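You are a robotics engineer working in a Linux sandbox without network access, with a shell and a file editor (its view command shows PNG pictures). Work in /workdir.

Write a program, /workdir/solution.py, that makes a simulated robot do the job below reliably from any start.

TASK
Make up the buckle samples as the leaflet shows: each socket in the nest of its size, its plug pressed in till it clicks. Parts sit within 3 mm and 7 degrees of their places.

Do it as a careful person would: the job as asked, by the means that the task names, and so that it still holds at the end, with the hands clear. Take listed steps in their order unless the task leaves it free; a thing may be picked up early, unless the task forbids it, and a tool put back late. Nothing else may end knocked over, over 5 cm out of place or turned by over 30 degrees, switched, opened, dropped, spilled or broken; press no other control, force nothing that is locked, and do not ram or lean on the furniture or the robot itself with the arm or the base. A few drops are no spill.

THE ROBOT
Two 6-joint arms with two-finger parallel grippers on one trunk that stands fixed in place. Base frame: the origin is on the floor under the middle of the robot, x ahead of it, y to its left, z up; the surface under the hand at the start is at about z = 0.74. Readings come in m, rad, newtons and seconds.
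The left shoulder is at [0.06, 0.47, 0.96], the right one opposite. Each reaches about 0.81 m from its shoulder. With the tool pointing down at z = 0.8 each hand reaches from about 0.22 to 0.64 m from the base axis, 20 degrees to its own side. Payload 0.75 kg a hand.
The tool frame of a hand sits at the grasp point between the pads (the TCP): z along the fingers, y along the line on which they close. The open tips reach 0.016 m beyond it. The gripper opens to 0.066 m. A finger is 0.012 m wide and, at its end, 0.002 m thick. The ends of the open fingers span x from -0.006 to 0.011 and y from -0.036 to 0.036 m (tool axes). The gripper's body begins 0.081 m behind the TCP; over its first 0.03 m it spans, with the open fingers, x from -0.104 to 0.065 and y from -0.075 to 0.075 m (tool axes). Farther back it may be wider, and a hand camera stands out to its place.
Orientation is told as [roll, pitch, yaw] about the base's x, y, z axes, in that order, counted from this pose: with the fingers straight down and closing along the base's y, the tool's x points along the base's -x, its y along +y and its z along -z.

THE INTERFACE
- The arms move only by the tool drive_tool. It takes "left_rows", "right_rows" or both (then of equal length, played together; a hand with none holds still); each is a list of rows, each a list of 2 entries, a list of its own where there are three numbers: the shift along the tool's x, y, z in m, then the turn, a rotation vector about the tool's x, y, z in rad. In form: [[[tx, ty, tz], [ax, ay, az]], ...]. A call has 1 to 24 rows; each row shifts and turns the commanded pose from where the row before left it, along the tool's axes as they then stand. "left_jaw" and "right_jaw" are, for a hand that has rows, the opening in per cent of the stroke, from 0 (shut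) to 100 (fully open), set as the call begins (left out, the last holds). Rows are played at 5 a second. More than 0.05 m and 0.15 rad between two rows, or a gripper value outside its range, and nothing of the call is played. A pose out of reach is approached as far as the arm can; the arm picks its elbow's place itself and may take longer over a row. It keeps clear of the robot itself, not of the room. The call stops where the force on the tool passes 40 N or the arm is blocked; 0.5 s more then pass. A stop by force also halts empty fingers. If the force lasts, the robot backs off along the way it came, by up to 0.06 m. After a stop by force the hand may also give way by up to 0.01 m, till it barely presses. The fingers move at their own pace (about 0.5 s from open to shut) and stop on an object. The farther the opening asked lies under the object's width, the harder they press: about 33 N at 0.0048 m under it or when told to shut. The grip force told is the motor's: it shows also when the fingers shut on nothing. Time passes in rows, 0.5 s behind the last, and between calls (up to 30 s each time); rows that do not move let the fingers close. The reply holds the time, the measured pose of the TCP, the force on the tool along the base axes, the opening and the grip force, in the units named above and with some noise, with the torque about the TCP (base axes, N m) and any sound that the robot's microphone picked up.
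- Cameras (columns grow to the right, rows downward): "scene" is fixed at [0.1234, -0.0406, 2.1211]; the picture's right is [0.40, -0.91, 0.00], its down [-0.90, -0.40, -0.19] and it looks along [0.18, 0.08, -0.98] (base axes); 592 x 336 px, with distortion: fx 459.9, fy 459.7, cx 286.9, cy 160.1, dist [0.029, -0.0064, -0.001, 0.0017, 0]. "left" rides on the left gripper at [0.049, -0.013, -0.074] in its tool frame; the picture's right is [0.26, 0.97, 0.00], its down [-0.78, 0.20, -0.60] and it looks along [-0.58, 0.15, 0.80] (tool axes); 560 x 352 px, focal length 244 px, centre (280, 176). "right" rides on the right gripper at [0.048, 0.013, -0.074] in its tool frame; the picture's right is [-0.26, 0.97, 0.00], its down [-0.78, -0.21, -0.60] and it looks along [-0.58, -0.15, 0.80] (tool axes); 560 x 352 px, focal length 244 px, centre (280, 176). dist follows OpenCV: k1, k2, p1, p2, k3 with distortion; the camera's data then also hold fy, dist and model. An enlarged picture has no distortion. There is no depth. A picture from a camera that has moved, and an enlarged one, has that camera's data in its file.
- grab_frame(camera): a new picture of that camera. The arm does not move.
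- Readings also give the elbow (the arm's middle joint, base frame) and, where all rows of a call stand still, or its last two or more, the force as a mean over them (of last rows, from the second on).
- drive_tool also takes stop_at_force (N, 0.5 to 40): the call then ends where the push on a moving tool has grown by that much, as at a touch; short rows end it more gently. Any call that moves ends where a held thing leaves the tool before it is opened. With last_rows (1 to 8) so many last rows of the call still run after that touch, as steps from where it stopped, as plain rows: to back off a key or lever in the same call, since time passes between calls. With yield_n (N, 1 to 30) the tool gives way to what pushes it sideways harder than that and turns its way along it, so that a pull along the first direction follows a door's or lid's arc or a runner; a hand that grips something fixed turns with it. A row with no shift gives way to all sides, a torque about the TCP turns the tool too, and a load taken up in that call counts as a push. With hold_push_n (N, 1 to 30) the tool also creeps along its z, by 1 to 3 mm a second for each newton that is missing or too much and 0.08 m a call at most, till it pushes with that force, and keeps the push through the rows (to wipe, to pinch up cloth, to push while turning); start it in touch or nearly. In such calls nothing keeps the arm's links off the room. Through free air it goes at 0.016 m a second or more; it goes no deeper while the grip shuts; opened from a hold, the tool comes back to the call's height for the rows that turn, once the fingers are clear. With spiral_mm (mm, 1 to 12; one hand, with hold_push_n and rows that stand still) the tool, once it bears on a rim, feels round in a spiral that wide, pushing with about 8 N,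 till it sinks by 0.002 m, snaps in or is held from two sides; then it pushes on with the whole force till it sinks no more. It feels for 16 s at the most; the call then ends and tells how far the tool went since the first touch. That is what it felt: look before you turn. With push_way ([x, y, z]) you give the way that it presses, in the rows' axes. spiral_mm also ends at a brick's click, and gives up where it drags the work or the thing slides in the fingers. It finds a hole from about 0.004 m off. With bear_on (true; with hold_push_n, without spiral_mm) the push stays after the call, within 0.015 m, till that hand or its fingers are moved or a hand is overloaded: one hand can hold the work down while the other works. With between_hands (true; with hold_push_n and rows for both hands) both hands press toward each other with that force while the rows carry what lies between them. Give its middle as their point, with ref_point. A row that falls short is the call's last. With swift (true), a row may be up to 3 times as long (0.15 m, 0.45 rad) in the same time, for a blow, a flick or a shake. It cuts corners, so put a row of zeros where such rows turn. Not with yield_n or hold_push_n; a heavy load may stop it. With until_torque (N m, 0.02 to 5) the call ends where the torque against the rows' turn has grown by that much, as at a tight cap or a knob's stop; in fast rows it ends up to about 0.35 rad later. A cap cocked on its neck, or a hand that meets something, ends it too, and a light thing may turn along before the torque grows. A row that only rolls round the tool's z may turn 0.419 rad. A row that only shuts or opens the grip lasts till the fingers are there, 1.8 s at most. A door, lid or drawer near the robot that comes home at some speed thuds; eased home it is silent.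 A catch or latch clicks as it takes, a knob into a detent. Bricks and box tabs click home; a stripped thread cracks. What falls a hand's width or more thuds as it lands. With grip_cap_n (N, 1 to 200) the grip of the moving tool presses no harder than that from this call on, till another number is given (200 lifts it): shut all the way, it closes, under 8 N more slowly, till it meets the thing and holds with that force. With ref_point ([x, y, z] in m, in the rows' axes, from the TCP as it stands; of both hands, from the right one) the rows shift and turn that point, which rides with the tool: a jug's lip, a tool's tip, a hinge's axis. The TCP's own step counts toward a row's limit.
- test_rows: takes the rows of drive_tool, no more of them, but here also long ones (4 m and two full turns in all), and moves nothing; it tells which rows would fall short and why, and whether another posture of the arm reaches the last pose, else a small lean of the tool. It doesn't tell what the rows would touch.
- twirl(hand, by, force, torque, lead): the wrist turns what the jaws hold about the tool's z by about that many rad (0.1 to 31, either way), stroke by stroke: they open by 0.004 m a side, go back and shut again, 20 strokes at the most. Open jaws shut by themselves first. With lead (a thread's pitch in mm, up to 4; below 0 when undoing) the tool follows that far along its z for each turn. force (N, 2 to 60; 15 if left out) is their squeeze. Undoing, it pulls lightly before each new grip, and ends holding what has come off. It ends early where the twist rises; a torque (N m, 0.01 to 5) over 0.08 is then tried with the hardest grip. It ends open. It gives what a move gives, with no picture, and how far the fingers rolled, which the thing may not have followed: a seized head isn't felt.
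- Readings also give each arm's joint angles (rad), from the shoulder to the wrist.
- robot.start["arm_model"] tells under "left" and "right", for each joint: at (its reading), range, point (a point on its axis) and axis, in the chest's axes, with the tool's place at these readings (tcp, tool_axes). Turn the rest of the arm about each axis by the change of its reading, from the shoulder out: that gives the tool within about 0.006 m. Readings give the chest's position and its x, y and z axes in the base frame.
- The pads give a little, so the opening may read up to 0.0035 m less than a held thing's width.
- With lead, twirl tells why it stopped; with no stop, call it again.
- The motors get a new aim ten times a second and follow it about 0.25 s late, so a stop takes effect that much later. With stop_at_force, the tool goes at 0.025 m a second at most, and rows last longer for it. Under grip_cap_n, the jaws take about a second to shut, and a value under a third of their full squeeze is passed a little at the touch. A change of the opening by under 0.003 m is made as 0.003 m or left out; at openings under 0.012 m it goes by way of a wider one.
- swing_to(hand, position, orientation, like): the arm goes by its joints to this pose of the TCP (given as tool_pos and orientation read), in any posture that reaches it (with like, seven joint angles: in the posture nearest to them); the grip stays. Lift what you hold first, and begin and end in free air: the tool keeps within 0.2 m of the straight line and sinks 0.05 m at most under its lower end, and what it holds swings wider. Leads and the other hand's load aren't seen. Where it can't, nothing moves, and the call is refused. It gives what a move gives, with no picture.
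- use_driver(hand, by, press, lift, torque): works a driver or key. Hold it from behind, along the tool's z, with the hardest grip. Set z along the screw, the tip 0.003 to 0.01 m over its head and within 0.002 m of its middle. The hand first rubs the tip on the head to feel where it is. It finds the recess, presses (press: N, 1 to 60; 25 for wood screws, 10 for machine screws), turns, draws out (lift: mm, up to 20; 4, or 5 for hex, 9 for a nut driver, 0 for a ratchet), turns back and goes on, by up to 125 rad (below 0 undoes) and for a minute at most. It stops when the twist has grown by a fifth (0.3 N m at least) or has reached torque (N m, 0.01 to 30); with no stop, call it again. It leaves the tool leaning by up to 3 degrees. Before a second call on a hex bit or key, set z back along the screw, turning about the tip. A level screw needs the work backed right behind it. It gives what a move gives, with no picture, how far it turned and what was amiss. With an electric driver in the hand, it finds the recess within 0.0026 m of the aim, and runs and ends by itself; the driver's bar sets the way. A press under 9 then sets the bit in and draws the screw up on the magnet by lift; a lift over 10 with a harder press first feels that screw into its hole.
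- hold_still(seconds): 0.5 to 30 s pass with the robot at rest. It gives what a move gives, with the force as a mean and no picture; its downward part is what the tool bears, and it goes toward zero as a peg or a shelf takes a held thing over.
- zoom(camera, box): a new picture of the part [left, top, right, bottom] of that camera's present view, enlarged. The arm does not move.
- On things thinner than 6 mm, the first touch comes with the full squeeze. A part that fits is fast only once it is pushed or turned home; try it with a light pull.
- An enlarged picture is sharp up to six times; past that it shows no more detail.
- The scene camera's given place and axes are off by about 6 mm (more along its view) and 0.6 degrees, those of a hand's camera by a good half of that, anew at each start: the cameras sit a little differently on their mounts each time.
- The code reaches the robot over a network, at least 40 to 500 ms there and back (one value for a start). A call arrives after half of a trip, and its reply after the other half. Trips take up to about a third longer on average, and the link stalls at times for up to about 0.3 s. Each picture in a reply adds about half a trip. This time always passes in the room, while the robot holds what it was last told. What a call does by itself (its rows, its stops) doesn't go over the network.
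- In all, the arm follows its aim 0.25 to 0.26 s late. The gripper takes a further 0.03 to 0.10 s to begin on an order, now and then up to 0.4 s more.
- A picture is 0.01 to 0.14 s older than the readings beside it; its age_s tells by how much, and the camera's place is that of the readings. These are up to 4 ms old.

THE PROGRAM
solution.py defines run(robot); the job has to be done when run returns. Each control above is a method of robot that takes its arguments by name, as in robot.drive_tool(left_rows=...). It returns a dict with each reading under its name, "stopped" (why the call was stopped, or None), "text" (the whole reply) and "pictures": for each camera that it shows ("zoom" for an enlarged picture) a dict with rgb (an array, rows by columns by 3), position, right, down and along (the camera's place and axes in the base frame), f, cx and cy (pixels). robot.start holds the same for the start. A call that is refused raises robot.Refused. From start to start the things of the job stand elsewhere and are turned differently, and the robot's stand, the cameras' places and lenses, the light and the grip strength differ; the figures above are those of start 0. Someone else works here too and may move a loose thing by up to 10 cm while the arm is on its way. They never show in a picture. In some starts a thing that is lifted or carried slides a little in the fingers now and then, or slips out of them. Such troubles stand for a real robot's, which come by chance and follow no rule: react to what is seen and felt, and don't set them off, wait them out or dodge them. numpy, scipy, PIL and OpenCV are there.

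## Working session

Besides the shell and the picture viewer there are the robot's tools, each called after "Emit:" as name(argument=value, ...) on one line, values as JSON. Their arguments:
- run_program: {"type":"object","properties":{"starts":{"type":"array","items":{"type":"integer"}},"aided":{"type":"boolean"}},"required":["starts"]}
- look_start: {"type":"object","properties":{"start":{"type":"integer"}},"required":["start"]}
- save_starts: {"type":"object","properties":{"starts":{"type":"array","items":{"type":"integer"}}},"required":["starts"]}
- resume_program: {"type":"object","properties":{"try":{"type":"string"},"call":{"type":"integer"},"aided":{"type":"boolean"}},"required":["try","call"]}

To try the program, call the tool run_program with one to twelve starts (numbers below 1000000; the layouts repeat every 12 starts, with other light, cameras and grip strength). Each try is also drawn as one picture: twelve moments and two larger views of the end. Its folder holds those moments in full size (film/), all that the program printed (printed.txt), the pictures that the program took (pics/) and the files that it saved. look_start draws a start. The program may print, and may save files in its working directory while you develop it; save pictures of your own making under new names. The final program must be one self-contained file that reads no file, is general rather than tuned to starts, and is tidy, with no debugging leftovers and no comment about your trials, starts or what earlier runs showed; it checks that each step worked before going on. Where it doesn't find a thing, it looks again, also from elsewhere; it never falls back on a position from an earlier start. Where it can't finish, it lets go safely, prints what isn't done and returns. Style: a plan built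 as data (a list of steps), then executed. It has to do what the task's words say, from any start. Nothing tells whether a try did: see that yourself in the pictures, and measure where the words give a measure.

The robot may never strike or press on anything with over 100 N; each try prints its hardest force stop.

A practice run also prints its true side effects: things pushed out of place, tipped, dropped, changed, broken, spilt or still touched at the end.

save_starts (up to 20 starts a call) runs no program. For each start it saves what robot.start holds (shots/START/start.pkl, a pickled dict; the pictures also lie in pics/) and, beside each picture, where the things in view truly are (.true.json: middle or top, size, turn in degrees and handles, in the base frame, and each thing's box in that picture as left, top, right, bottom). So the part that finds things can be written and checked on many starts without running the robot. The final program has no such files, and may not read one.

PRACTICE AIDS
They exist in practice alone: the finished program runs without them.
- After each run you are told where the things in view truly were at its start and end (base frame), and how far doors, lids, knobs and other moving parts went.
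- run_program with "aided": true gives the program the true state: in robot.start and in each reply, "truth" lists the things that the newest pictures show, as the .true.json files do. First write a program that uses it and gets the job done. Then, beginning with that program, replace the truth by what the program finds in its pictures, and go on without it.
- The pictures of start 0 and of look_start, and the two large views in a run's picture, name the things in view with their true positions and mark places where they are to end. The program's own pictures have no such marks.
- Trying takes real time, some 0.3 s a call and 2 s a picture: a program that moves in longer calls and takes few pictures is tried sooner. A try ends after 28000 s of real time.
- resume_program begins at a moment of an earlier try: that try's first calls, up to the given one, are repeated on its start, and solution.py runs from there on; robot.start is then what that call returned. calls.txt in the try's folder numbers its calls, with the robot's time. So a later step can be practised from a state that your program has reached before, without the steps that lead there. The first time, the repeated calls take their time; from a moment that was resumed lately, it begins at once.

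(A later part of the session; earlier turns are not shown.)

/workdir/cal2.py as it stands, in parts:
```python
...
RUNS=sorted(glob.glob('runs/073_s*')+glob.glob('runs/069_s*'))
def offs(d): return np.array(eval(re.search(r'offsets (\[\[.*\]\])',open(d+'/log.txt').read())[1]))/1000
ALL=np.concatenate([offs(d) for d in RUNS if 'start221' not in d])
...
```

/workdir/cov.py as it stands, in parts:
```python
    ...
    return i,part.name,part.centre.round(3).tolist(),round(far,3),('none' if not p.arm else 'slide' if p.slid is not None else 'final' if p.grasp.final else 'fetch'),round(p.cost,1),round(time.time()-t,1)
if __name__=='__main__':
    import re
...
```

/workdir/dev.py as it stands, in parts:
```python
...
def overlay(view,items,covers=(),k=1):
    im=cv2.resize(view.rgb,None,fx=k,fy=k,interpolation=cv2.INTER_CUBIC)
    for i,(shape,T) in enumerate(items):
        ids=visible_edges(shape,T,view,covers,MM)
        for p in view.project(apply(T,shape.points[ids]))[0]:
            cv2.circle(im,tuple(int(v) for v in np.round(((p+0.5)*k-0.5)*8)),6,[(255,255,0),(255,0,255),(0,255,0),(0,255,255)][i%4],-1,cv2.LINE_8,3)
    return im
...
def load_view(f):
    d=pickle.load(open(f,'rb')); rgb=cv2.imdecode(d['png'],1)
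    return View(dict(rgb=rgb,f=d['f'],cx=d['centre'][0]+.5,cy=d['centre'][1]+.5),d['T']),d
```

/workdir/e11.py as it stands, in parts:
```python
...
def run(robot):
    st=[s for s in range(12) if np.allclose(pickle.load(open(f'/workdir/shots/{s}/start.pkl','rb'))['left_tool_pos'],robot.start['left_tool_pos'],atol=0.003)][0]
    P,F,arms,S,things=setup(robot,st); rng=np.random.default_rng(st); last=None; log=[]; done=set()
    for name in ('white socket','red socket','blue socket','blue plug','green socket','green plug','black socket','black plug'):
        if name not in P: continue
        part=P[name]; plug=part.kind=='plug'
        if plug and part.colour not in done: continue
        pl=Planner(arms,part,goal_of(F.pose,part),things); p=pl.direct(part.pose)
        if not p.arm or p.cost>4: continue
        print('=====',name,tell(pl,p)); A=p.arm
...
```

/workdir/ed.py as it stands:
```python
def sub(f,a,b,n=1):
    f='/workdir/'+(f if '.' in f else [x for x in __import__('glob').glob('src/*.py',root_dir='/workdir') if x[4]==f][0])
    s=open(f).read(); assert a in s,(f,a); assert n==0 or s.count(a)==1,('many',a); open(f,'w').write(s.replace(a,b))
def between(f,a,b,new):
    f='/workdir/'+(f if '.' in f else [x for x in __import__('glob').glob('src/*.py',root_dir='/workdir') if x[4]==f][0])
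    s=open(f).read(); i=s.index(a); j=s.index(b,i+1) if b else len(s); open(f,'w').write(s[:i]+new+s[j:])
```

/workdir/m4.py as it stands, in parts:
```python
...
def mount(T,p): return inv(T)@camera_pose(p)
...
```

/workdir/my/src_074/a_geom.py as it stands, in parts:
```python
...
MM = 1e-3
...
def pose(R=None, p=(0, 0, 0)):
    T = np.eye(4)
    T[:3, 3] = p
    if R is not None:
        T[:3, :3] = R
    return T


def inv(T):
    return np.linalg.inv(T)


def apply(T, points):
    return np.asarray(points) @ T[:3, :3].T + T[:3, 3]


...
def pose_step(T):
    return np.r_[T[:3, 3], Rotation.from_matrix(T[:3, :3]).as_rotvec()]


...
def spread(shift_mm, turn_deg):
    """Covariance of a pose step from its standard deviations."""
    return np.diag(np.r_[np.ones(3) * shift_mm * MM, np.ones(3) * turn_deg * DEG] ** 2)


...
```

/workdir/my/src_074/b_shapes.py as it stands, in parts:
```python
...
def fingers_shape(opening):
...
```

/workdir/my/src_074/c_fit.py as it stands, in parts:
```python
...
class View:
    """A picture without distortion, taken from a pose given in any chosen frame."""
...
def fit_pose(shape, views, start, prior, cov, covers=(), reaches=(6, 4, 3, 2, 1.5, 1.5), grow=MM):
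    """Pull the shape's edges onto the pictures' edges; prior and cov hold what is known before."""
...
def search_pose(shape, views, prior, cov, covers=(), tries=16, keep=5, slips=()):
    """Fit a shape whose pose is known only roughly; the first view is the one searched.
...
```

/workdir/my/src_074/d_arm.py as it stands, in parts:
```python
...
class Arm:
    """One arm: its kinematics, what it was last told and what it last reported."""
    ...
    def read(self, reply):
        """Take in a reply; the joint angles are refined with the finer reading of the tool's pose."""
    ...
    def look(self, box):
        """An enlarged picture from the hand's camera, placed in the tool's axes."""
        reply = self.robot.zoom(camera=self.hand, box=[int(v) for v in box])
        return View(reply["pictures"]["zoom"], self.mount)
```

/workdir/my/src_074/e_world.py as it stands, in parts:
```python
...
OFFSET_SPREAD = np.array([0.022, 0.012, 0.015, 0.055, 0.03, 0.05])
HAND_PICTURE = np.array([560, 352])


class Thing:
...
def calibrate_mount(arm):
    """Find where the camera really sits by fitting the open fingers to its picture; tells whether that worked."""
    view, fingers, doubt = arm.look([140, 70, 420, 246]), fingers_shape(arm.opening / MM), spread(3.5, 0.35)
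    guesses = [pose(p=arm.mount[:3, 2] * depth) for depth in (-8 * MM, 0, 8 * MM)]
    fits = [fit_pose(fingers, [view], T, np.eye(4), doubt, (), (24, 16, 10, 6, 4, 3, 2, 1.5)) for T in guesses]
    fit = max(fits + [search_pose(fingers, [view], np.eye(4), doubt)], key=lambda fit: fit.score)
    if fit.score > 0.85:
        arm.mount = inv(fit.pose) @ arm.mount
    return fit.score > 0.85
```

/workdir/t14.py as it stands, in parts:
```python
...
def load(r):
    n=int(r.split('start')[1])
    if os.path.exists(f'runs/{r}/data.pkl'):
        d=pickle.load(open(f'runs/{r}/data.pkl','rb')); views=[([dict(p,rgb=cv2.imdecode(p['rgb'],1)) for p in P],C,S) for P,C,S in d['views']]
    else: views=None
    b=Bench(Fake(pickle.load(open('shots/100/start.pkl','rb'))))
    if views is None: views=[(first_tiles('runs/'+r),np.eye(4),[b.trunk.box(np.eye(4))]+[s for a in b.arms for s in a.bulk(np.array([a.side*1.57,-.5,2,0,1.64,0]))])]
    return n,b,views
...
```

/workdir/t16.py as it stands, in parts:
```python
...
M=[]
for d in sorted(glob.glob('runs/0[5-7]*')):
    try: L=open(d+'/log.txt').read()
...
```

View /workdir/my/a.png

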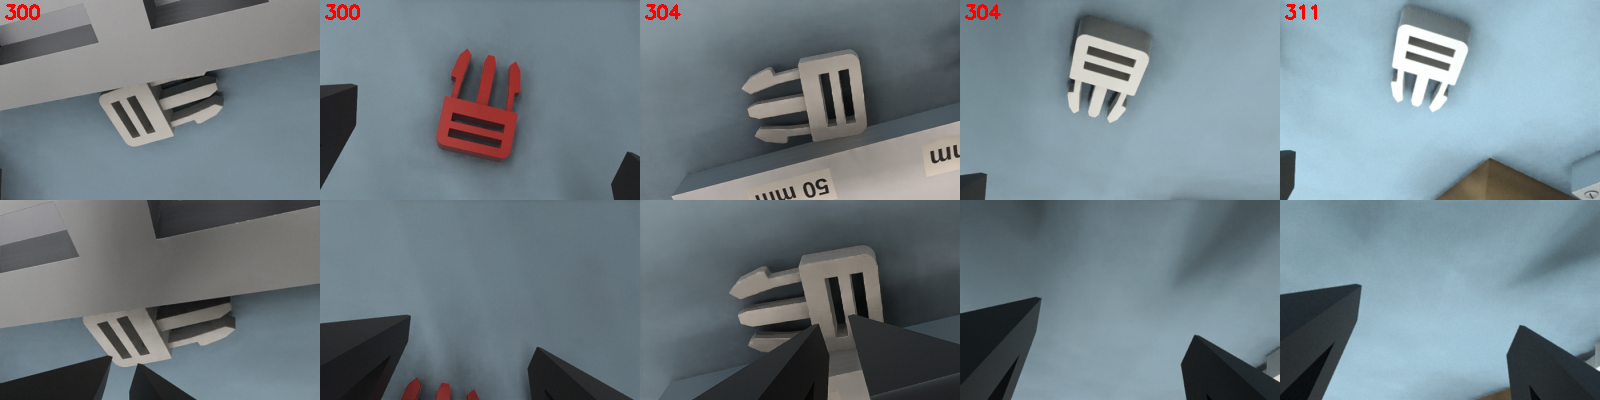

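Emit:
run_program(starts=[500004,500005,500006,500007,500008,500009,500010,500011,500012,500013,500014,500015])

```text
start 500004: the program ran to its end; ended at 924 s after 536 calls; force stops 0; side effects: none; picture: runs/075_start500004/film.png
truly, at the start (base frame, m): white buckle socket middle [0.469, 0.38, 0.76], turned -75.0 degrees; red buckle socket middle [0.351, -0.051, 0.761], turned 15.0 degrees; blue buckle socket middle [0.432, 0.101, 0.762], turned 35.0 degrees; green buckle socket middle [0.416, -0.035, 0.764], turned -74.0 degrees; black buckle socket middle [0.622, -0.068, 0.766], turned 150.0 degrees; white buckle plug middle [0.587, 0.053, 0.745], turned 9.0 degrees; red buckle plug middle [0.294, -0.113, 0.746], turned 38.0 degrees; blue buckle plug middle [0.498, -0.265, 0.778], turned -113.0 degrees; green buckle plug middle [0.366, -0.208, 0.777], turned -113.0 degrees; black buckle plug middle [0.454, -0.246, 0.774], turned -113.0 degrees; plug holder middle [0.41, -0.227, 0.758], turned -113.0 degrees; socket holder middle [0.551, 0.245, 0.748], turned -90.0 degrees
truly, at the end (base frame, m): white buckle socket middle [0.542, 0.131, 0.77], turned -90.0 degrees; red buckle socket middle [0.542, 0.079, 0.771], turned -90.0 degrees; blue buckle socket middle [0.542, 0.021, 0.772], turned 90.0 degrees; green buckle socket middle [0.542, -0.043, 0.774], turned -90.0 degrees; black buckle socket middle [0.542, -0.116, 0.776], turned 90.0 degrees; white buckle plug middle [0.542, 0.131, 0.79], turned 89.0 degrees; red buckle plug middle [0.542, 0.079, 0.791], turned 90.0 degrees; blue buckle plug middle [0.542, 0.021, 0.792], turned -90.0 degrees; green buckle plug middle [0.542, -0.043, 0.793], turned -90.0 degrees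; black buckle plug middle [0.542, -0.116, 0.796], turned -90.0 degrees
Setback at the red plug into its socket: the red plug is not where it seemed to be.
All five buckles are made up.

start 500005: the program ran to its end; ended at 937 s after 603 calls; force stops 0; side effects: none; picture: runs/075_start500005/film.png
truly, at the start (base frame, m): white buckle socket middle [0.572, 0.309, 0.76], turned 37.0 degrees; red buckle socket middle [0.651, -0.044, 0.761], turned -126.0 degrees; blue buckle socket middle [0.417, 0.047, 0.762], turned 42.0 degrees; green buckle socket middle [0.371, 0.083, 0.764], turned -86.0 degrees; black buckle socket middle [0.632, 0.269, 0.766], turned 72.0 degrees; white buckle plug middle [0.396, -0.315, 0.745], turned 135.0 degrees; red buckle plug middle [0.477, -0.071, 0.746], turned -5.0 degrees; blue buckle plug middle [0.677, -0.28, 0.778], turned -86.0 degrees; green buckle plug middle [0.533, -0.289, 0.777], turned -86.0 degrees; black buckle plug middle [0.629, -0.283, 0.774], turned -86.0 degrees; socket holder middle [0.551, 0.195, 0.748], turned -90.0 degrees
truly, at the end (base frame, m): white buckle socket middle [0.542, 0.082, 0.77], turned 90.0 degrees; red buckle socket middle [0.542, 0.029, 0.771], turned 90.0 degrees; blue buckle socket middle [0.542, -0.028, 0.772], turned 90.0 degrees; green buckle socket middle [0.542, -0.092, 0.774], turned -90.0 degrees; black buckle socket middle [0.542, -0.166, 0.776], turned 90.0 degrees; white buckle plug middle [0.542, 0.082, 0.79], turned 89.0 degrees; red buckle plug middle [0.542, 0.029, 0.791], turned 90.0 degrees; blue buckle plug middle [0.542, -0.028, 0.792], turned -90.0 degrees; green buckle plug middle [0.542, -0.092, 0.793], turned -90.0 degrees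; black buckle plug middle [0.542, -0.166, 0.796], turned -90.0 degrees
All five buckles are made up.

start 500006: the program ran to its end; ended at 571 s after 350 calls; force stops 0; side effects: none; picture: runs/075_start500006/film.png
truly, at the start (base frame, m): white buckle socket middle [0.607, 0.078, 0.76], turned -16.0 degrees; red buckle socket middle [0.388, 0.151, 0.761], turned -53.0 degrees; blue buckle socket middle [0.458, 0.097, 0.762], turned -90.0 degrees; green buckle socket middle [0.643, 0.027, 0.764], turned -9.0 degrees; black buckle socket middle [0.329, 0.273, 0.766], turned 25.0 degrees; white buckle plug middle [0.706, -0.212, 0.745], turned -85.0 degrees; red buckle plug middle [0.354, -0.006, 0.746], turned 29.0 degrees; blue buckle plug middle [0.561, -0.256, 0.778], turned -74.0 degrees; green buckle plug middle [0.422, -0.295, 0.777], turned -74.0 degrees; black buckle plug middle [0.515, -0.269, 0.774], turned -74.0 degrees; socket holder middle [0.551, 0.245, 0.748], turned -90.0 degrees; plug holder middle [0.468, -0.282, 0.758], turned -74.0 degrees
truly, at the end (base frame, m): white buckle socket middle [0.607, 0.078, 0.76], turned -16.0 degrees; red buckle socket middle [0.388, 0.151, 0.761], turned -53.0 degrees; blue buckle socket middle [0.458, 0.097, 0.762], turned -90.0 degrees; green buckle socket middle [0.643, 0.027, 0.764], turned -9.0 degrees; black buckle socket middle [0.329, 0.273, 0.766], turned 25.0 degrees; white buckle plug middle [0.706, -0.212, 0.745], turned -85.0 degrees; red buckle plug middle [0.354, -0.006, 0.746], turned 29.0 degrees; blue buckle plug middle [0.561, -0.256, 0.778], turned -74.0 degrees; green buckle plug middle [0.422, -0.295, 0.777], turned -74.0 degrees; black buckle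 plug middle [0.515, -0.269, 0.774], turned -74.0 degrees
Setback at finding the fixture and calibrating the arms: the left hand cannot find the fixture.
Setback at finding the fixture and calibrating the arms: the left hand cannot find the fixture.
Setback at finding the fixture and calibrating the arms: the left hand cannot find the fixture.
Setback at finding the fixture and calibrating the arms: the left hand cannot find the fixture.
Setback at finding the fixture and calibrating the arms: the left hand cannot find the fixture.
Setback at finding the fixture and calibrating the arms: the left hand cannot find the fixture.
Not done: finding the fixture and calibrating the arms; fetching out parts that would be shut in; the white socket into the 20 mm nest; the white plug into its socket; the red socket into the 25 mm nest; the red plug into its socket; the blue socket into the 32 mm nest; the blue plug into its socket; the green socket into the 38 mm nest; the green plug into its socket; the black socket into the 50 mm nest; the black plug into its socket; clearing the hands.

start 500007: the program ran to its end; ended at 1036 s after 656 calls; force stops 0; side effects: none; picture: runs/075_start500007/film.png
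truly, at the start (base frame, m): white buckle socket middle [0.43, -0.019, 0.76], turned 54.0 degrees; red buckle socket middle [0.438, 0.129, 0.761], turned 158.0 degrees; blue buckle socket middle [0.506, 0.359, 0.762], turned 36.0 degrees; green buckle socket middle [0.29, 0.099, 0.764], turned 148.0 degrees; black buckle socket middle [0.63, 0.146, 0.766], turned -64.0 degrees; white buckle plug middle [0.621, -0.03, 0.745], turned -165.0 degrees; red buckle plug middle [0.41, -0.256, 0.746], turned 179.0 degrees; blue buckle plug middle [0.661, -0.274, 0.778], turned -102.0 degrees; green buckle plug middle [0.52, -0.243, 0.777], turned -102.0 degrees; black buckle plug middle [0.614, -0.264, 0.774], turned -102.0 degrees; plug holder middle [0.567, -0.253, 0.758], turned -102.0 degrees; socket holder middle [0.551, 0.245, 0.748], turned -90.0 degrees
truly, at the end (base frame, m): white buckle socket middle [0.542, 0.131, 0.77], turned 90.0 degrees; red buckle socket middle [0.542, 0.079, 0.771], turned 90.0 degrees; blue buckle socket middle [0.542, 0.021, 0.772], turned 90.0 degrees; green buckle socket middle [0.542, -0.043, 0.774], turned -90.0 degrees; black buckle socket middle [0.542, -0.116, 0.776], turned -90.0 degrees; white buckle plug middle [0.542, 0.131, 0.79], turned 90.0 degrees; red buckle plug middle [0.542, 0.079, 0.791], turned 90.0 degrees; blue buckle plug middle [0.542, 0.021, 0.792], turned -90.0 degrees; green buckle plug middle [0.542, -0.043, 0.793], turned -90.0 degrees; black buckle plug middle [0.542, -0.116, 0.796], turned -90.0 degrees
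All five buckles are made up.

start 500008: the program ran to its end; ended at 923 s after 567 calls; force stops 0; side effects: none; picture: runs/075_start500008/film.png
truly, at the start (base frame, m): white buckle socket middle [0.609, 0.065, 0.76], turned -110.0 degrees; red buckle socket middle [0.377, 0.191, 0.761], turned -99.0 degrees; blue buckle socket middle [0.51, 0.368, 0.762], turned -158.0 degrees; green buckle socket middle [0.617, -0.029, 0.764], turned -41.0 degrees; black buckle socket middle [0.472, -0.004, 0.766], turned 112.0 degrees; white buckle plug middle [0.483, -0.102, 0.745], turned 175.0 degrees; red buckle plug middle [0.463, -0.361, 0.746], turned -88.0 degrees; blue buckle plug middle [0.589, -0.244, 0.778], turned -77.0 degrees; green buckle plug middle [0.449, -0.278, 0.777], turned -77.0 degrees; black buckle plug middle [0.542, -0.255, 0.774], turned -77.0 degrees; plug holder middle [0.495, -0.267, 0.758], turned -77.0 degrees; buckle leaflet middle [0.769, -0.081, 0.873], turned -93.0 degrees; socket holder middle [0.551, 0.245, 0.748], turned -90.0 degrees
truly, at the end (base frame, m): white buckle socket middle [0.542, 0.131, 0.77], turned -89.0 degrees; red buckle socket middle [0.542, 0.079, 0.771], turned -90.0 degrees; blue buckle socket middle [0.542, 0.021, 0.772], turned -91.0 degrees; green buckle socket middle [0.542, -0.043, 0.774], turned -90.0 degrees; black buckle socket middle [0.542, -0.116, 0.776], turned 90.0 degrees; white buckle plug middle [0.542, 0.131, 0.79], turned 91.0 degrees; red buckle plug middle [0.542, 0.079, 0.791], turned -90.0 degrees; blue buckle plug middle [0.542, 0.021, 0.792], turned -91.0 degrees; green buckle plug middle [0.542, -0.043, 0.793], turned 90.0 degrees; black buckle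 plug middle [0.542, -0.116, 0.796], turned -90.0 degrees
All five buckles are made up.

start 500009: the program ran to its end; ended at 1054 s after 615 calls; force stops 0; side effects: none; picture: runs/075_start500009/film.png
truly, at the start (base frame, m): white buckle socket middle [0.445, -0.025, 0.76], turned 40.0 degrees; red buckle socket middle [0.638, 0.007, 0.761], turned -44.0 degrees; blue buckle socket middle [0.344, 0.075, 0.762], turned 176.0 degrees; green buckle socket middle [0.613, 0.09, 0.764], turned 107.0 degrees; black buckle socket middle [0.287, 0.212, 0.766], turned -26.0 degrees; white buckle plug middle [0.491, -0.271, 0.745], turned 85.0 degrees; red buckle plug middle [0.422, 0.107, 0.746], turned 121.0 degrees; blue buckle plug middle [0.66, -0.174, 0.778], turned -90.0 degrees; green buckle plug middle [0.516, -0.174, 0.777], turned -90.0 degrees; black buckle plug middle [0.612, -0.174, 0.774], turned -90.0 degrees; plug holder middle [0.564, -0.174, 0.758], turned -90.0 degrees; socket holder middle [0.551, 0.295, 0.748], turned -90.0 degrees
truly, at the end (base frame, m): white buckle socket middle [0.542, 0.181, 0.77], turned 90.0 degrees; red buckle socket middle [0.542, 0.13, 0.771], turned -90.0 degrees; blue buckle socket middle [0.542, 0.071, 0.772], turned 90.0 degrees; green buckle socket middle [0.542, 0.007, 0.774], turned -90.0 degrees; black buckle socket middle [0.542, -0.066, 0.776], turned -90.0 degrees; white buckle plug middle [0.542, 0.181, 0.79], turned 90.0 degrees; red buckle plug middle [0.542, 0.13, 0.791], turned 89.0 degrees; blue buckle plug middle [0.542, 0.071, 0.792], turned -90.0 degrees; green buckle plug middle [0.542, 0.007, 0.793], turned -89.0 degrees; black buckle plug middle [0.542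, -0.066, 0.796], turned -90.0 degrees
All five buckles are made up.

start 500010: the program ran to its end; ended at 916 s after 603 calls; force stops 0; side effects: none; picture: runs/075_start500010/film.png
truly, at the start (base frame, m): white buckle socket middle [0.61, 0.13, 0.76], turned 150.0 degrees; red buckle socket middle [0.671, 0.15, 0.761], turned 143.0 degrees; blue buckle socket middle [0.463, 0.028, 0.762], turned -54.0 degrees; green buckle socket middle [0.37, 0.273, 0.764], turned 132.0 degrees; black buckle socket middle [0.352, 0.129, 0.766], turned 31.0 degrees; white buckle plug middle [0.383, -0.27, 0.745], turned 10.0 degrees; red buckle plug middle [0.431, -0.096, 0.746], turned -7.0 degrees; blue buckle plug middle [0.645, -0.193, 0.778], turned -65.0 degrees; green buckle plug middle [0.515, -0.255, 0.777], turned -65.0 degrees; black buckle plug middle [0.602, -0.214, 0.774], turned -65.0 degrees; plug holder middle [0.559, -0.234, 0.758], turned -65.0 degrees; socket holder middle [0.551, 0.245, 0.748], turned -90.0 degrees
truly, at the end (base frame, m): white buckle socket middle [0.542, 0.131, 0.77], turned 90.0 degrees; red buckle socket middle [0.542, 0.079, 0.771], turned 90.0 degrees; blue buckle socket middle [0.542, 0.021, 0.772], turned -90.0 degrees; green buckle socket middle [0.542, -0.043, 0.774], turned 90.0 degrees; black buckle socket middle [0.542, -0.116, 0.776], turned 90.0 degrees; white buckle plug middle [0.542, 0.131, 0.79], turned 90.0 degrees; red buckle plug middle [0.542, 0.079, 0.791], turned 90.0 degrees; blue buckle plug middle [0.542, 0.021, 0.792], turned -90.0 degrees; green buckle plug middle [0.542, -0.043, 0.793], turned -90.0 degrees; black buckle plug middle [0.542, -0.116, 0.796], turned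 -90.0 degrees
All five buckles are made up.

start 500011: the program ran to its end; ended at 1148 s after 590 calls; force stops 0; side effects: none; picture: runs/075_start500011/film.png
truly, at the start (base frame, m): white buckle socket middle [0.374, 0.113, 0.76], turned 83.0 degrees; red buckle socket middle [0.663, 0.412, 0.761], turned -76.0 degrees; blue buckle socket middle [0.452, 0.398, 0.762], turned -11.0 degrees; green buckle socket middle [0.455, 0.205, 0.764], turned 30.0 degrees; black buckle socket middle [0.404, 0.055, 0.766], turned -151.0 degrees; white buckle plug middle [0.636, -0.056, 0.745], turned 74.0 degrees; red buckle plug middle [0.425, -0.102, 0.746], turned -31.0 degrees; blue buckle plug middle [0.633, -0.222, 0.778], turned -88.0 degrees; green buckle plug middle [0.489, -0.227, 0.777], turned -88.0 degrees; black buckle plug middle [0.585, -0.224, 0.774], turned -88.0 degrees; socket holder middle [0.551, 0.295, 0.748], turned -90.0 degrees; plug holder middle [0.537, -0.225, 0.758], turned -88.0 degrees
truly, at the end (base frame, m): white buckle socket middle [0.542, 0.182, 0.77], turned 90.0 degrees; red buckle socket middle [0.542, 0.129, 0.771], turned -90.0 degrees; blue buckle socket middle [0.542, 0.072, 0.772], turned -91.0 degrees; green buckle socket middle [0.542, 0.008, 0.774], turned 90.0 degrees; black buckle socket middle [0.542, -0.065, 0.776], turned -90.0 degrees; white buckle plug middle [0.542, 0.182, 0.79], turned 90.0 degrees; red buckle plug middle [0.542, 0.129, 0.791], turned 90.0 degrees; blue buckle plug middle [0.542, 0.072, 0.792], turned -91.0 degrees; green buckle plug middle [0.542, 0.008, 0.793], turned -90.0 degrees; black buckle plug middle [0.542, -0.065, 0.796], turned -90.0 degrees
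All five buckles are made up.

start 500012: the program ran to its end; ended at 1082 s after 628 calls; force stops 0; side effects: none; picture: runs/075_start500012/film.png
truly, at the start (base frame, m): white buckle socket middle [0.442, 0.211, 0.76], turned -57.0 degrees; red buckle socket middle [0.317, 0.389, 0.761], turned -161.0 degrees; blue buckle socket middle [0.656, 0.212, 0.762], turned -163.0 degrees; green buckle socket middle [0.649, 0.491, 0.764], turned -88.0 degrees; black buckle socket middle [0.316, 0.16, 0.766], turned -41.0 degrees; white buckle plug middle [0.476, 0.282, 0.745], turned 141.0 degrees; red buckle plug middle [0.363, 0.045, 0.746], turned 124.0 degrees; blue buckle plug middle [0.648, -0.018, 0.778], turned -67.0 degrees; green buckle plug middle [0.515, -0.074, 0.777], turned -67.0 degrees; black buckle plug middle [0.604, -0.037, 0.774], turned -67.0 degrees; plug holder middle [0.559, -0.056, 0.758], turned -67.0 degrees; socket holder middle [0.529, 0.429, 0.748], turned -71.0 degrees
truly, at the end (base frame, m): white buckle socket middle [0.542, 0.331, 0.77], turned -90.0 degrees; red buckle socket middle [0.542, 0.28, 0.771], turned 90.0 degrees; blue buckle socket middle [0.542, 0.221, 0.772], turned 90.0 degrees; green buckle socket middle [0.542, 0.157, 0.774], turned 90.0 degrees; black buckle socket middle [0.542, 0.084, 0.776], turned -89.0 degrees; white buckle plug middle [0.542, 0.331, 0.79], turned 90.0 degrees; red buckle plug middle [0.542, 0.28, 0.791], turned 90.0 degrees; blue buckle plug middle [0.542, 0.221, 0.792], turned -90.0 degrees; green buckle plug middle [0.542, 0.157, 0.793], turned -90.0 degrees; black buckle plug middle [0.542, 0.084, 0.796], turned -89.0 degrees
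All five buckles are made up.

start 500013: the program ran to its end; ended at 914 s after 564 calls; force stops 0; side effects: none; picture: runs/075_start500013/film.png
truly, at the start (base frame, m): white buckle socket middle [0.475, 0.266, 0.76], turned 179.0 degrees; red buckle socket middle [0.597, 0.301, 0.761], turned 127.0 degrees; blue buckle socket middle [0.358, 0.261, 0.762], turned 176.0 degrees; green buckle socket middle [0.408, 0.144, 0.764], turned -155.0 degrees; black buckle socket middle [0.593, 0.099, 0.766], turned -87.0 degrees; white buckle plug middle [0.45, -0.173, 0.745], turned -60.0 degrees; red buckle plug middle [0.432, -0.094, 0.746], turned -103.0 degrees; blue buckle plug middle [0.641, -0.369, 0.778], turned -119.0 degrees; green buckle plug middle [0.515, -0.3, 0.777], turned -119.0 degrees; black buckle plug middle [0.599, -0.346, 0.774], turned -119.0 degrees; socket holder middle [0.551, 0.195, 0.748], turned -90.0 degrees
truly, at the end (base frame, m): white buckle socket middle [0.542, 0.081, 0.77], turned -90.0 degrees; red buckle socket middle [0.542, 0.029, 0.771], turned 90.0 degrees; blue buckle socket middle [0.542, -0.028, 0.772], turned -90.0 degrees; green buckle socket middle [0.542, -0.093, 0.774], turned -90.0 degrees; black buckle socket middle [0.542, -0.166, 0.776], turned -90.0 degrees; white buckle plug middle [0.542, 0.081, 0.79], turned 90.0 degrees; red buckle plug middle [0.542, 0.029, 0.791], turned 90.0 degrees; blue buckle plug middle [0.542, -0.028, 0.792], turned -90.0 degrees; green buckle plug middle [0.542, -0.093, 0.793], turned -90.0 degrees; black buckle plug middle [0.542, -0.166, 0.796], turned -90.0 degrees
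All five buckles are made up.

start 500014: the program ran to its end; ended at 936 s after 539 calls; force stops 0; side effects: none; picture: runs/075_start500014/film.png
truly, at the start (base frame, m): white buckle socket middle [0.427, -0.109, 0.76], turned 36.0 degrees; red buckle socket middle [0.348, 0.151, 0.761], turned -126.0 degrees; blue buckle socket middle [0.454, 0.091, 0.762], turned -60.0 degrees; green buckle socket middle [0.29, 0.151, 0.764], turned -110.0 degrees; black buckle socket middle [0.628, -0.13, 0.766], turned 4.0 degrees; white buckle plug middle [0.498, -0.231, 0.745], turned -91.0 degrees; red buckle plug middle [0.387, -0.218, 0.746], turned 34.0 degrees; blue buckle plug middle [0.61, -0.351, 0.778], turned -101.0 degrees; green buckle plug middle [0.468, -0.323, 0.777], turned -101.0 degrees; black buckle plug middle [0.563, -0.342, 0.774], turned -101.0 degrees; plug holder middle [0.515, -0.332, 0.758], turned -101.0 degrees; socket holder middle [0.551, 0.195, 0.748], turned -90.0 degrees; buckle leaflet middle [0.814, -0.126, 0.873], turned -95.0 degrees; green webbing roll middle [0.846, -0.47, 0.759], turned 90.0 degrees
truly, at the end (base frame, m): white buckle socket middle [0.542, 0.081, 0.77], turned 90.0 degrees; red buckle socket middle [0.542, 0.029, 0.771], turned 90.0 degrees; blue buckle socket middle [0.542, -0.029, 0.772], turned -90.0 degrees; green buckle socket middle [0.542, -0.093, 0.774], turned -90.0 degrees; black buckle socket middle [0.542, -0.166, 0.776], turned 90.0 degrees; white buckle plug middle [0.542, 0.081, 0.79], turned 90.0 degrees; red buckle plug middle [0.542, 0.029, 0.791], turned 90.0 degrees; blue buckle plug middle [0.542, -0.029, 0.792], turned -90.0 degrees; green buckle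 plug middle [0.542, -0.093, 0.793], turned -90.0 degrees; black buckle plug middle [0.542, -0.166, 0.796], turned -90.0 degrees
Setback at the white plug into its socket: the white plug is not where it seemed to be.
All five buckles are made up.

start 500015: the program ran to its end; ended at 1135 s after 592 calls; force stops 0; side effects: none; picture: runs/075_start500015/film.png
truly, at the start (base frame, m): white buckle socket middle [0.309, 0.193, 0.76], turned 27.0 degrees; red buckle socket middle [0.401, 0.06, 0.761], turned -25.0 degrees; blue buckle socket middle [0.447, -0.023, 0.762], turned 112.0 degrees; green buckle socket middle [0.657, 0.1, 0.764], turned 96.0 degrees; black buckle socket middle [0.447, 0.156, 0.766], turned -166.0 degrees; white buckle plug middle [0.389, -0.117, 0.745], turned -157.0 degrees; red buckle plug middle [0.515, -0.275, 0.746], turned -84.0 degrees; blue buckle plug middle [0.683, -0.159, 0.778], turned -82.0 degrees; green buckle plug middle [0.54, -0.18, 0.777], turned -82.0 degrees; black buckle plug middle [0.635, -0.166, 0.774], turned -82.0 degrees; socket holder middle [0.551, 0.295, 0.748], turned -90.0 degrees; plug holder middle [0.588, -0.173, 0.758], turned -82.0 degrees
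truly, at the end (base frame, m): white buckle socket middle [0.542, 0.181, 0.77], turned 90.0 degrees; red buckle socket middle [0.542, 0.129, 0.771], turned -90.0 degrees; blue buckle socket middle [0.542, 0.071, 0.772], turned 90.0 degrees; green buckle socket middle [0.542, 0.007, 0.774], turned -90.0 degrees; black buckle socket middle [0.542, -0.066, 0.776], turned 90.0 degrees; white buckle plug middle [0.542, 0.181, 0.79], turned 90.0 degrees; red buckle plug middle [0.542, 0.129, 0.791], turned 90.0 degrees; blue buckle plug middle [0.542, 0.071, 0.792], turned -90.0 degrees; green buckle plug middle [0.542, 0.007, 0.793], turned -90.0 degrees; black buckle plug middle [0.542, -0.066, 0.796], turned -90.0 degrees
All five buckles are made up.
```

```bash
cd /workdir; python3 - <<'EOF'
import glob,json,cv2,numpy as np
fs=sorted(glob.glob('runs/075_start500006/pics/*zoom.json'),key=lambda f:int(f.split('/')[-1].split('_')[0]))
J=[json.load(open(f)) for f in fs]; print(J[20].keys())
low=[(f,j) for f,j in zip(fs,J) if j['position'][2]<1.5]
print([(f.split('/')[-1][:3],round(j.get('f',0))) for f,j in low[:16]])
ims=[cv2.resize(cv2.imread(f[:-4]+'png'),(480,300),interpolation=cv2.INTER_AREA) for f,j in low[:6]]
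cv2.imwrite('my/a.png',np.vstack([np.hstack(ims[:3]),np.hstack(ims[3:])]))
EOF
```

```text
dict_keys(['position', 'right', 'down', 'along', 'f', 'cx', 'cy', 'age_s'])
[('020', 488), ('022', 488), ('026', 488), ('030', 488), ('033', 488), ('035', 488), ('038', 488), ('040', 488), ('043', 488), ('045', 488), ('062', 244), ('063', 320), ('064', 320), ('068', 244), ('069', 344), ('070', 344)]
```

View /workdir/my/a.png

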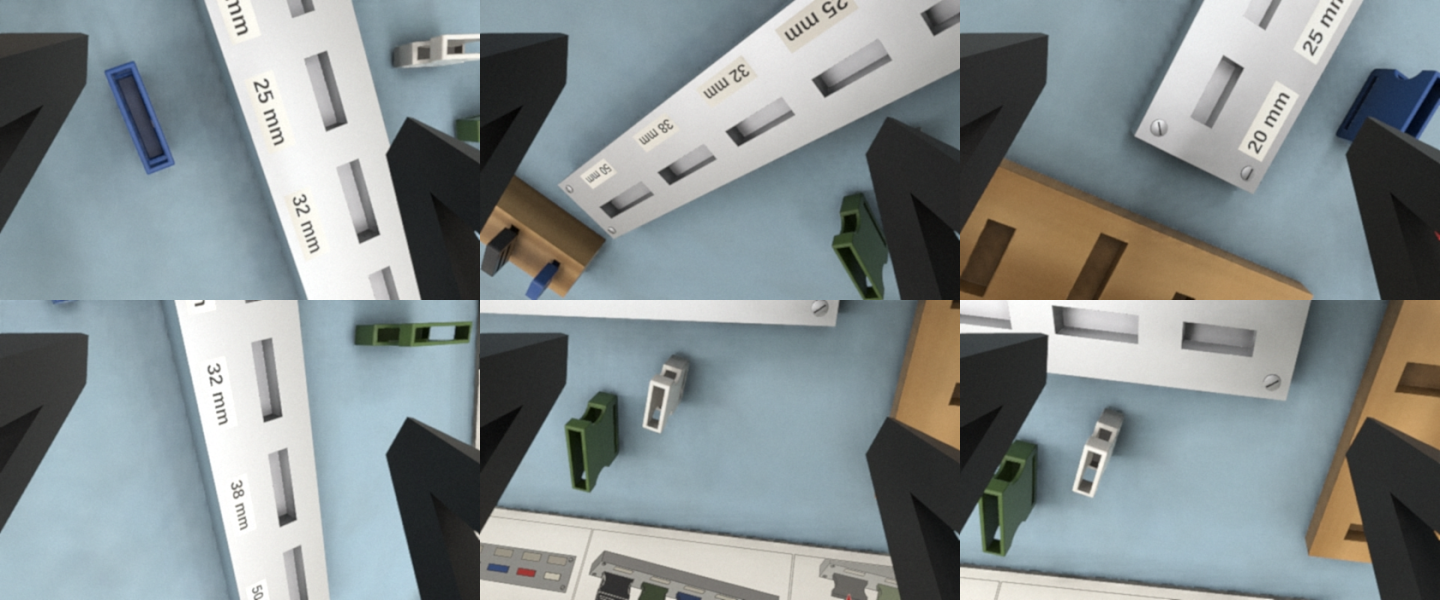

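Emit:
save_starts(starts=[500006])

```text
shots/500006: start.pkl, pics/000_scene.true.json, pics/000_right.true.json, pics/000_left.true.json
```

```bash
cd /workdir && cat > mt.py <<'EOF'
from cov import *
def pics(s):
    start=pickle.load(open(f'shots/{s}/start.pkl','rb')); arm=Arm(types.SimpleNamespace(start=start),'left')
    out=[]
    for f in sorted(glob.glob(f'runs/075_start{s}/pics/*zoom.json')):
        j=json.load(open(f))
        if round(j['f'])==488 and j['position'][2]<1.5: out.append(View(dict(j,rgb=cv2.imread(f[:-4]+'png')[:,:,::-1].copy()),arm.mount))
    return arm,out
if __name__=='__main__':
    arm,V=pics(500006); fingers=fingers_shape(66); doubt=spread(3.5,0.35); ims=[]
    for view in V[:4]:
        guesses=[pose(p=arm.mount[:3,2]*d) for d in (-8*MM,0,8*MM)]
        fits=[fit_pose(fingers,[view],T,np.eye(4),doubt,(),(24,16,10,6,4,3,2,1.5)) for T in guesses]+[search_pose(fingers,[view],np.eye(4),doubt)]
        print([round(f.score,2) for f in fits],[f.count for f in fits]); fit=max(fits,key=lambda f:f.score); print(pose_step(fit.pose)*1e3)
        ims.append(overlay(view,[(fingers,fit.pose),(fingers,np.eye(4))]))
    cv2.imwrite('my/a.png',np.hstack(ims[:2])[:,:,::-1])
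    R=[]
    for d in sorted(glob.glob('runs/0[5-7]*')):
        try: L=open(d+'/log.txt').read()
        except: continue
        ms=re.findall(r'calibrate_mount \w+ fingers ([\d.]+) (\d+) \[(.*)\]',L)
        for i in range(0,len(ms),4):
            m=max(ms[i:i+4],key=lambda m:float(m[0])); R.append([float(m[0]),int(m[1])]+[float(x) for x in m[2].replace('|','').split()])
    R=np.array(R); print(len(R)); print(np.percentile(R,[0,2,10,50,90,98,100],axis=0)); print(R.std(0))
EOF
python3 mt.py
```

```text
[np.float64(0.47), np.float64(0.47), np.float64(0.16), np.float64(0.48)] [98, 98, 100, 98]
[ 5.895 -3.925  1.279  0.647  0.516  0.647]
[np.float64(0.46), np.float64(0.45), np.float64(0.13), np.float64(0.47)] [98, 98, 98, 98]
[ 6.193 -3.776  0.426  1.077  0.435  0.592]
[np.float64(0.53), np.float64(0.19), np.float64(0.42), np.float64(0.53)] [89, 99, 97, 93]
[11.859 -1.345 -1.652  0.982 -0.406 -0.556]
[np.float64(0.39), np.float64(0.39), np.float64(0.4), np.float64(0.44)] [98, 98, 97, 100]
[-7.172 -9.527  5.414  0.227  0.671  0.47 ]
173
[[  0.65   82.     -7.     -5.5    -7.3    -0.3    -0.2    -0.4  ]
 [  0.92   86.88   -6.016  -4.384  -6.756  -0.3    -0.1    -0.3  ]
 [  0.95   91.     -4.26   -2.78   -4.06   -0.2    -0.1    -0.2  ]
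 [  0.98   98.      0.5     0.1     0.3     0.      0.      0.   ]
 [  0.99  103.8     3.66    2.8     3.9     0.1     0.1     0.2  ]
 [  0.99  106.56    5.468   4.156   6.368   0.2     0.1     0.3  ]
 [  0.99  108.      6.5     5.9    10.8     0.3     0.2     0.4  ]]
[0.03  4.997 2.848 2.186 3.33  0.125 0.072 0.157]
```

View /workdir/my/a.png

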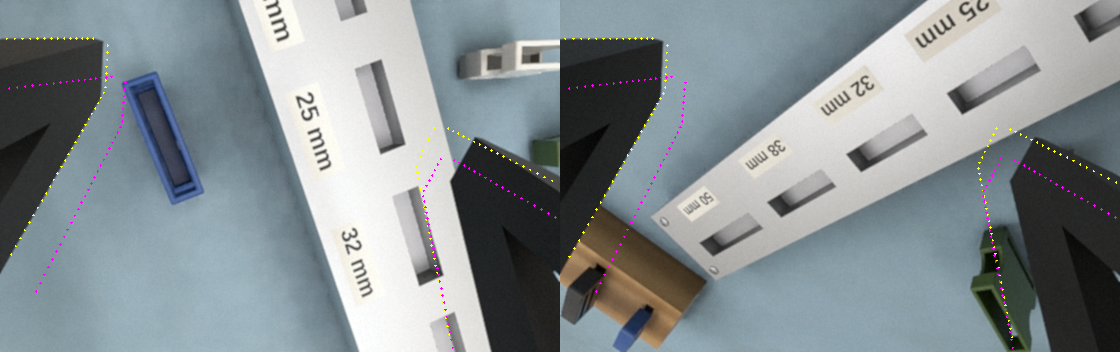

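```bash
cd /workdir && python3 - <<'EOF'
from ed import *
between('e','    view, fingers, doubt = arm.look([140','    if fit.score > 0.85:','''    view, fingers = arm.look(ROUND_FINGERTIPS), fingers_shape(arm.opening / MM)
    guesses = [pose(p=arm.mount[:3, 2] * depth * MM) for depth in range(-24, 25, 3)]
    fit = max((search_pose(fingers, [view], T, spread(5, 0.35), tries=1, keep=2) for T in guesses),
              key=lambda fit: fit.score * (fit.count > 50))
''')
sub('e','HAND_PICTURE = np.array([560, 352])\n','HAND_PICTURE = np.array([560, 352])\nROUND_FINGERTIPS = [115, 45, 445, 252]\n')
EOF
cat > mt2.py <<'EOF'
from mt import *
FS=[]
for d in sorted(glob.glob('runs/07[23]_*')+glob.glob('runs/057_*')):
    ms=re.findall(r'v(\d+) calibrate_mount \w+ fingers ([\d.]+)',open(d+'/log.txt').read())
    FS+=[d+'/v%03d.pkl'%int(max(ms[i:i+4],key=lambda m:m[1])[0]) for i in range(0,len(ms),4)]
def one(i):
    view,d=load_view(FS[i%len(FS)]); true=inv(d['fit'])@d['T']; rng=np.random.default_rng(i)
    err=rng.normal(size=3)*(5,5,9)*MM; arm=types.SimpleNamespace(mount=d['T'].copy(),opening=0.066); arm.mount[:3,3]=apply(true,err)
    view.T=arm.mount; arm.look=lambda box:view; t=time.time(); ok=calibrate_mount(arm)
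    return ok,np.linalg.norm(arm.mount[:3,3]-true[:3,3])*1e3,(err*1e3).round(),time.time()-t
if __name__=='__main__':
    arm,V=pics(500006); m=arm.mount
    for view in V[:5]:
        arm.mount=m; arm.look=lambda box:view; print(calibrate_mount(arm),pose_step(inv(m)@arm.mount)*1e3)
    R=mp.Pool(2).map(one,range(300)); print(len(FS),'ok',sum(r[0] for r in R),np.percentile([r[1] for r in R if r[0]],[50,90,99,100]),np.mean([r[3] for r in R]))
    for r in R:
        if not r[0] or r[1]>0.8: print(r[:3])
EOF
python3 mt2.py
```

```text
True [-1.405  1.874 14.553 -0.338  3.197 -1.414]
True [-1.365  1.85  14.527 -0.699  3.092 -1.217]
True [-1.344  1.878 14.502 -0.856  2.651 -0.887]
True [-1.413  1.845 14.581 -0.372  3.379 -1.508]
True [-1.39   1.855 14.542 -0.499  3.385 -1.479]
64 ok 300 [0.033 0.178 0.233 0.252] 0.45834366003672283
```

Emit:
save_starts(starts=[400,401,402,403,404,405,406,407,408,409,410,411,412,413,414,415,416,417,418,419])

```text
shots/400: start.pkl, pics/000_scene.true.json, pics/000_right.true.json, pics/000_left.true.json
shots/401: start.pkl, pics/000_scene.true.json, pics/000_right.true.json, pics/000_left.true.json
shots/402: start.pkl, pics/000_scene.true.json, pics/000_right.true.json, pics/000_left.true.json
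shots/403: start.pkl, pics/000_scene.true.json, pics/000_right.true.json, pics/000_left.true.json
shots/404: start.pkl, pics/000_scene.true.json, pics/000_right.true.json, pics/000_left.true.json
shots/405: start.pkl, pics/000_scene.true.json, pics/000_right.true.json, pics/000_left.true.json
shots/406: start.pkl, pics/000_scene.true.json, pics/000_right.true.json, pics/000_left.true.json
shots/407: start.pkl, pics/000_scene.true.json, pics/000_right.true.json, pics/000_left.true.json
shots/408: start.pkl, pics/000_scene.true.json, pics/000_right.true.json, pics/000_left.true.json
shots/409: start.pkl, pics/000_scene.true.json, pics/000_right.true.json, pics/000_left.true.json
shots/410: start.pkl, pics/000_scene.true.json, pics/000_right.true.json, pics/000_left.true.json
shots/411: start.pkl, pics/000_scene.true.json, pics/000_right.true.json, pics/000_left.true.json
shots/412: start.pkl, pics/000_scene.true.json, pics/000_right.true.json, pics/000_left.true.json
shots/413: start.pkl, pics/000_scene.true.json, pics/000_right.true.json, pics/000_left.true.json
shots/414: start.pkl, pics/000_scene.true.json, pics/000_right.true.json, pics/000_left.true.json
shots/415: start.pkl, pics/000_scene.true.json, pics/000_right.true.json, pics/000_left.true.json
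shots/416: start.pkl, pics/000_scene.true.json, pics/000_right.true.json, pics/000_left.true.json
shots/417: start.pkl, pics/000_scene.true.json, pics/000_right.true.json, pics/000_left.true.json
shots/418: start.pkl, pics/000_scene.true.json, pics/000_right.true.json, pics/000_left.true.json
shots/419: start.pkl, pics/000_scene.true.json, pics/000_right.true.json, pics/000_left.true.json
```

Emit:
save_starts(starts=[420,421,422,423,424,425,426,427,428,429,430,431,432,433,434,435,436,437,438,439])

```text
shots/420: start.pkl, pics/000_scene.true.json, pics/000_right.true.json, pics/000_left.true.json
shots/421: start.pkl, pics/000_scene.true.json, pics/000_right.true.json, pics/000_left.true.json
shots/422: start.pkl, pics/000_scene.true.json, pics/000_right.true.json, pics/000_left.true.json
shots/423: start.pkl, pics/000_scene.true.json, pics/000_right.true.json, pics/000_left.true.json
shots/424: start.pkl, pics/000_scene.true.json, pics/000_right.true.json, pics/000_left.true.json
shots/425: start.pkl, pics/000_scene.true.json, pics/000_right.true.json, pics/000_left.true.json
shots/426: start.pkl, pics/000_scene.true.json, pics/000_right.true.json, pics/000_left.true.json
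shots/427: start.pkl, pics/000_scene.true.json, pics/000_right.true.json, pics/000_left.true.json
shots/428: start.pkl, pics/000_scene.true.json, pics/000_right.true.json, pics/000_left.true.json
shots/429: start.pkl, pics/000_scene.true.json, pics/000_right.true.json, pics/000_left.true.json
shots/430: start.pkl, pics/000_scene.true.json, pics/000_right.true.json, pics/000_left.true.json
shots/431: start.pkl, pics/000_scene.true.json, pics/000_right.true.json, pics/000_left.true.json
shots/432: start.pkl, pics/000_scene.true.json, pics/000_right.true.json, pics/000_left.true.json
shots/433: start.pkl, pics/000_scene.true.json, pics/000_right.true.json, pics/000_left.true.json
shots/434: start.pkl, pics/000_scene.true.json, pics/000_right.true.json, pics/000_left.true.json
shots/435: start.pkl, pics/000_scene.true.json, pics/000_right.true.json, pics/000_left.true.json
shots/436: start.pkl, pics/000_scene.true.json, pics/000_right.true.json, pics/000_left.true.json
shots/437: start.pkl, pics/000_scene.true.json, pics/000_right.true.json, pics/000_left.true.json
shots/438: start.pkl, pics/000_scene.true.json, pics/000_right.true.json, pics/000_left.true.json
shots/439: start.pkl, pics/000_scene.true.json, pics/000_right.true.json, pics/000_left.true.json
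```

Emit:
save_starts(starts=[440,441,442,443,444,445,446,447,448,449,450,451,452,453,454,455,456,457,458,459])

```text
shots/440: start.pkl, pics/000_scene.true.json, pics/000_right.true.json, pics/000_left.true.json
shots/441: start.pkl, pics/000_scene.true.json, pics/000_right.true.json, pics/000_left.true.json
shots/442: start.pkl, pics/000_scene.true.json, pics/000_right.true.json, pics/000_left.true.json
shots/443: start.pkl, pics/000_scene.true.json, pics/000_right.true.json, pics/000_left.true.json
shots/444: start.pkl, pics/000_scene.true.json, pics/000_right.true.json, pics/000_left.true.json
shots/445: start.pkl, pics/000_scene.true.json, pics/000_right.true.json, pics/000_left.true.json
shots/446: start.pkl, pics/000_scene.true.json, pics/000_right.true.json, pics/000_left.true.json
shots/447: start.pkl, pics/000_scene.true.json, pics/000_right.true.json, pics/000_left.true.json
shots/448: start.pkl, pics/000_scene.true.json, pics/000_right.true.json, pics/000_left.true.json
shots/449: start.pkl, pics/000_scene.true.json, pics/000_right.true.json, pics/000_left.true.json
shots/450: start.pkl, pics/000_scene.true.json, pics/000_right.true.json, pics/000_left.true.json
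shots/451: start.pkl, pics/000_scene.true.json, pics/000_right.true.json, pics/000_left.true.json
shots/452: start.pkl, pics/000_scene.true.json, pics/000_right.true.json, pics/000_left.true.json
shots/453: start.pkl, pics/000_scene.true.json, pics/000_right.true.json, pics/000_left.true.json
shots/454: start.pkl, pics/000_scene.true.json, pics/000_right.true.json, pics/000_left.true.json
shots/455: start.pkl, pics/000_scene.true.json, pics/000_right.true.json, pics/000_left.true.json
shots/456: start.pkl, pics/000_scene.true.json, pics/000_right.true.json, pics/000_left.true.json
shots/457: start.pkl, pics/000_scene.true.json, pics/000_right.true.json, pics/000_left.true.json
shots/458: start.pkl, pics/000_scene.true.json, pics/000_right.true.json, pics/000_left.true.json
shots/459: start.pkl, pics/000_scene.true.json, pics/000_right.true.json, pics/000_left.true.json
```

Emit:
save_starts(starts=[460,461,462,463,464,465,466,467,468,469,470,471,472,473,474,475,476,477,478,479])

```text
shots/460: start.pkl, pics/000_scene.true.json, pics/000_right.true.json, pics/000_left.true.json
shots/461: start.pkl, pics/000_scene.true.json, pics/000_right.true.json, pics/000_left.true.json
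shots/462: start.pkl, pics/000_scene.true.json, pics/000_right.true.json, pics/000_left.true.json
shots/463: start.pkl, pics/000_scene.true.json, pics/000_right.true.json, pics/000_left.true.json
shots/464: start.pkl, pics/000_scene.true.json, pics/000_right.true.json, pics/000_left.true.json
shots/465: start.pkl, pics/000_scene.true.json, pics/000_right.true.json, pics/000_left.true.json
shots/466: start.pkl, pics/000_scene.true.json, pics/000_right.true.json, pics/000_left.true.json
shots/467: start.pkl, pics/000_scene.true.json, pics/000_right.true.json, pics/000_left.true.json
shots/468: start.pkl, pics/000_scene.true.json, pics/000_right.true.json, pics/000_left.true.json
shots/469: start.pkl, pics/000_scene.true.json, pics/000_right.true.json, pics/000_left.true.json
shots/470: start.pkl, pics/000_scene.true.json, pics/000_right.true.json, pics/000_left.true.json
shots/471: start.pkl, pics/000_scene.true.json, pics/000_right.true.json, pics/000_left.true.json
shots/472: start.pkl, pics/000_scene.true.json, pics/000_right.true.json, pics/000_left.true.json
shots/473: start.pkl, pics/000_scene.true.json, pics/000_right.true.json, pics/000_left.true.json
shots/474: start.pkl, pics/000_scene.true.json, pics/000_right.true.json, pics/000_left.true.json
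shots/475: start.pkl, pics/000_scene.true.json, pics/000_right.true.json, pics/000_left.true.json
shots/476: start.pkl, pics/000_scene.true.json, pics/000_right.true.json, pics/000_left.true.json
shots/477: start.pkl, pics/000_scene.true.json, pics/000_right.true.json, pics/000_left.true.json
shots/478: start.pkl, pics/000_scene.true.json, pics/000_right.true.json, pics/000_left.true.json
shots/479: start.pkl, pics/000_scene.true.json, pics/000_right.true.json, pics/000_left.true.json
```

Emit:
save_starts(starts=[480,481,482,483,484,485,486,487,488,489,490,491,492,493,494,495,496,497,498,499])

```text
shots/480: start.pkl, pics/000_scene.true.json, pics/000_right.true.json, pics/000_left.true.json
shots/481: start.pkl, pics/000_scene.true.json, pics/000_right.true.json, pics/000_left.true.json
shots/482: start.pkl, pics/000_scene.true.json, pics/000_right.true.json, pics/000_left.true.json
shots/483: start.pkl, pics/000_scene.true.json, pics/000_right.true.json, pics/000_left.true.json
shots/484: start.pkl, pics/000_scene.true.json, pics/000_right.true.json, pics/000_left.true.json
shots/485: start.pkl, pics/000_scene.true.json, pics/000_right.true.json, pics/000_left.true.json
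shots/486: start.pkl, pics/000_scene.true.json, pics/000_right.true.json, pics/000_left.true.json
shots/487: start.pkl, pics/000_scene.true.json, pics/000_right.true.json, pics/000_left.true.json
shots/488: start.pkl, pics/000_scene.true.json, pics/000_right.true.json, pics/000_left.true.json
shots/489: start.pkl, pics/000_scene.true.json, pics/000_right.true.json, pics/000_left.true.json
shots/490: start.pkl, pics/000_scene.true.json, pics/000_right.true.json, pics/000_left.true.json
shots/491: start.pkl, pics/000_scene.true.json, pics/000_right.true.json, pics/000_left.true.json
shots/492: start.pkl, pics/000_scene.true.json, pics/000_right.true.json, pics/000_left.true.json
shots/493: start.pkl, pics/000_scene.true.json, pics/000_right.true.json, pics/000_left.true.json
shots/494: start.pkl, pics/000_scene.true.json, pics/000_right.true.json, pics/000_left.true.json
shots/495: start.pkl, pics/000_scene.true.json, pics/000_right.true.json, pics/000_left.true.json
shots/496: start.pkl, pics/000_scene.true.json, pics/000_right.true.json, pics/000_left.true.json
shots/497: start.pkl, pics/000_scene.true.json, pics/000_right.true.json, pics/000_left.true.json
shots/498: start.pkl, pics/000_scene.true.json, pics/000_right.true.json, pics/000_left.true.json
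shots/499: start.pkl, pics/000_scene.true.json, pics/000_right.true.json, pics/000_left.true.json
```

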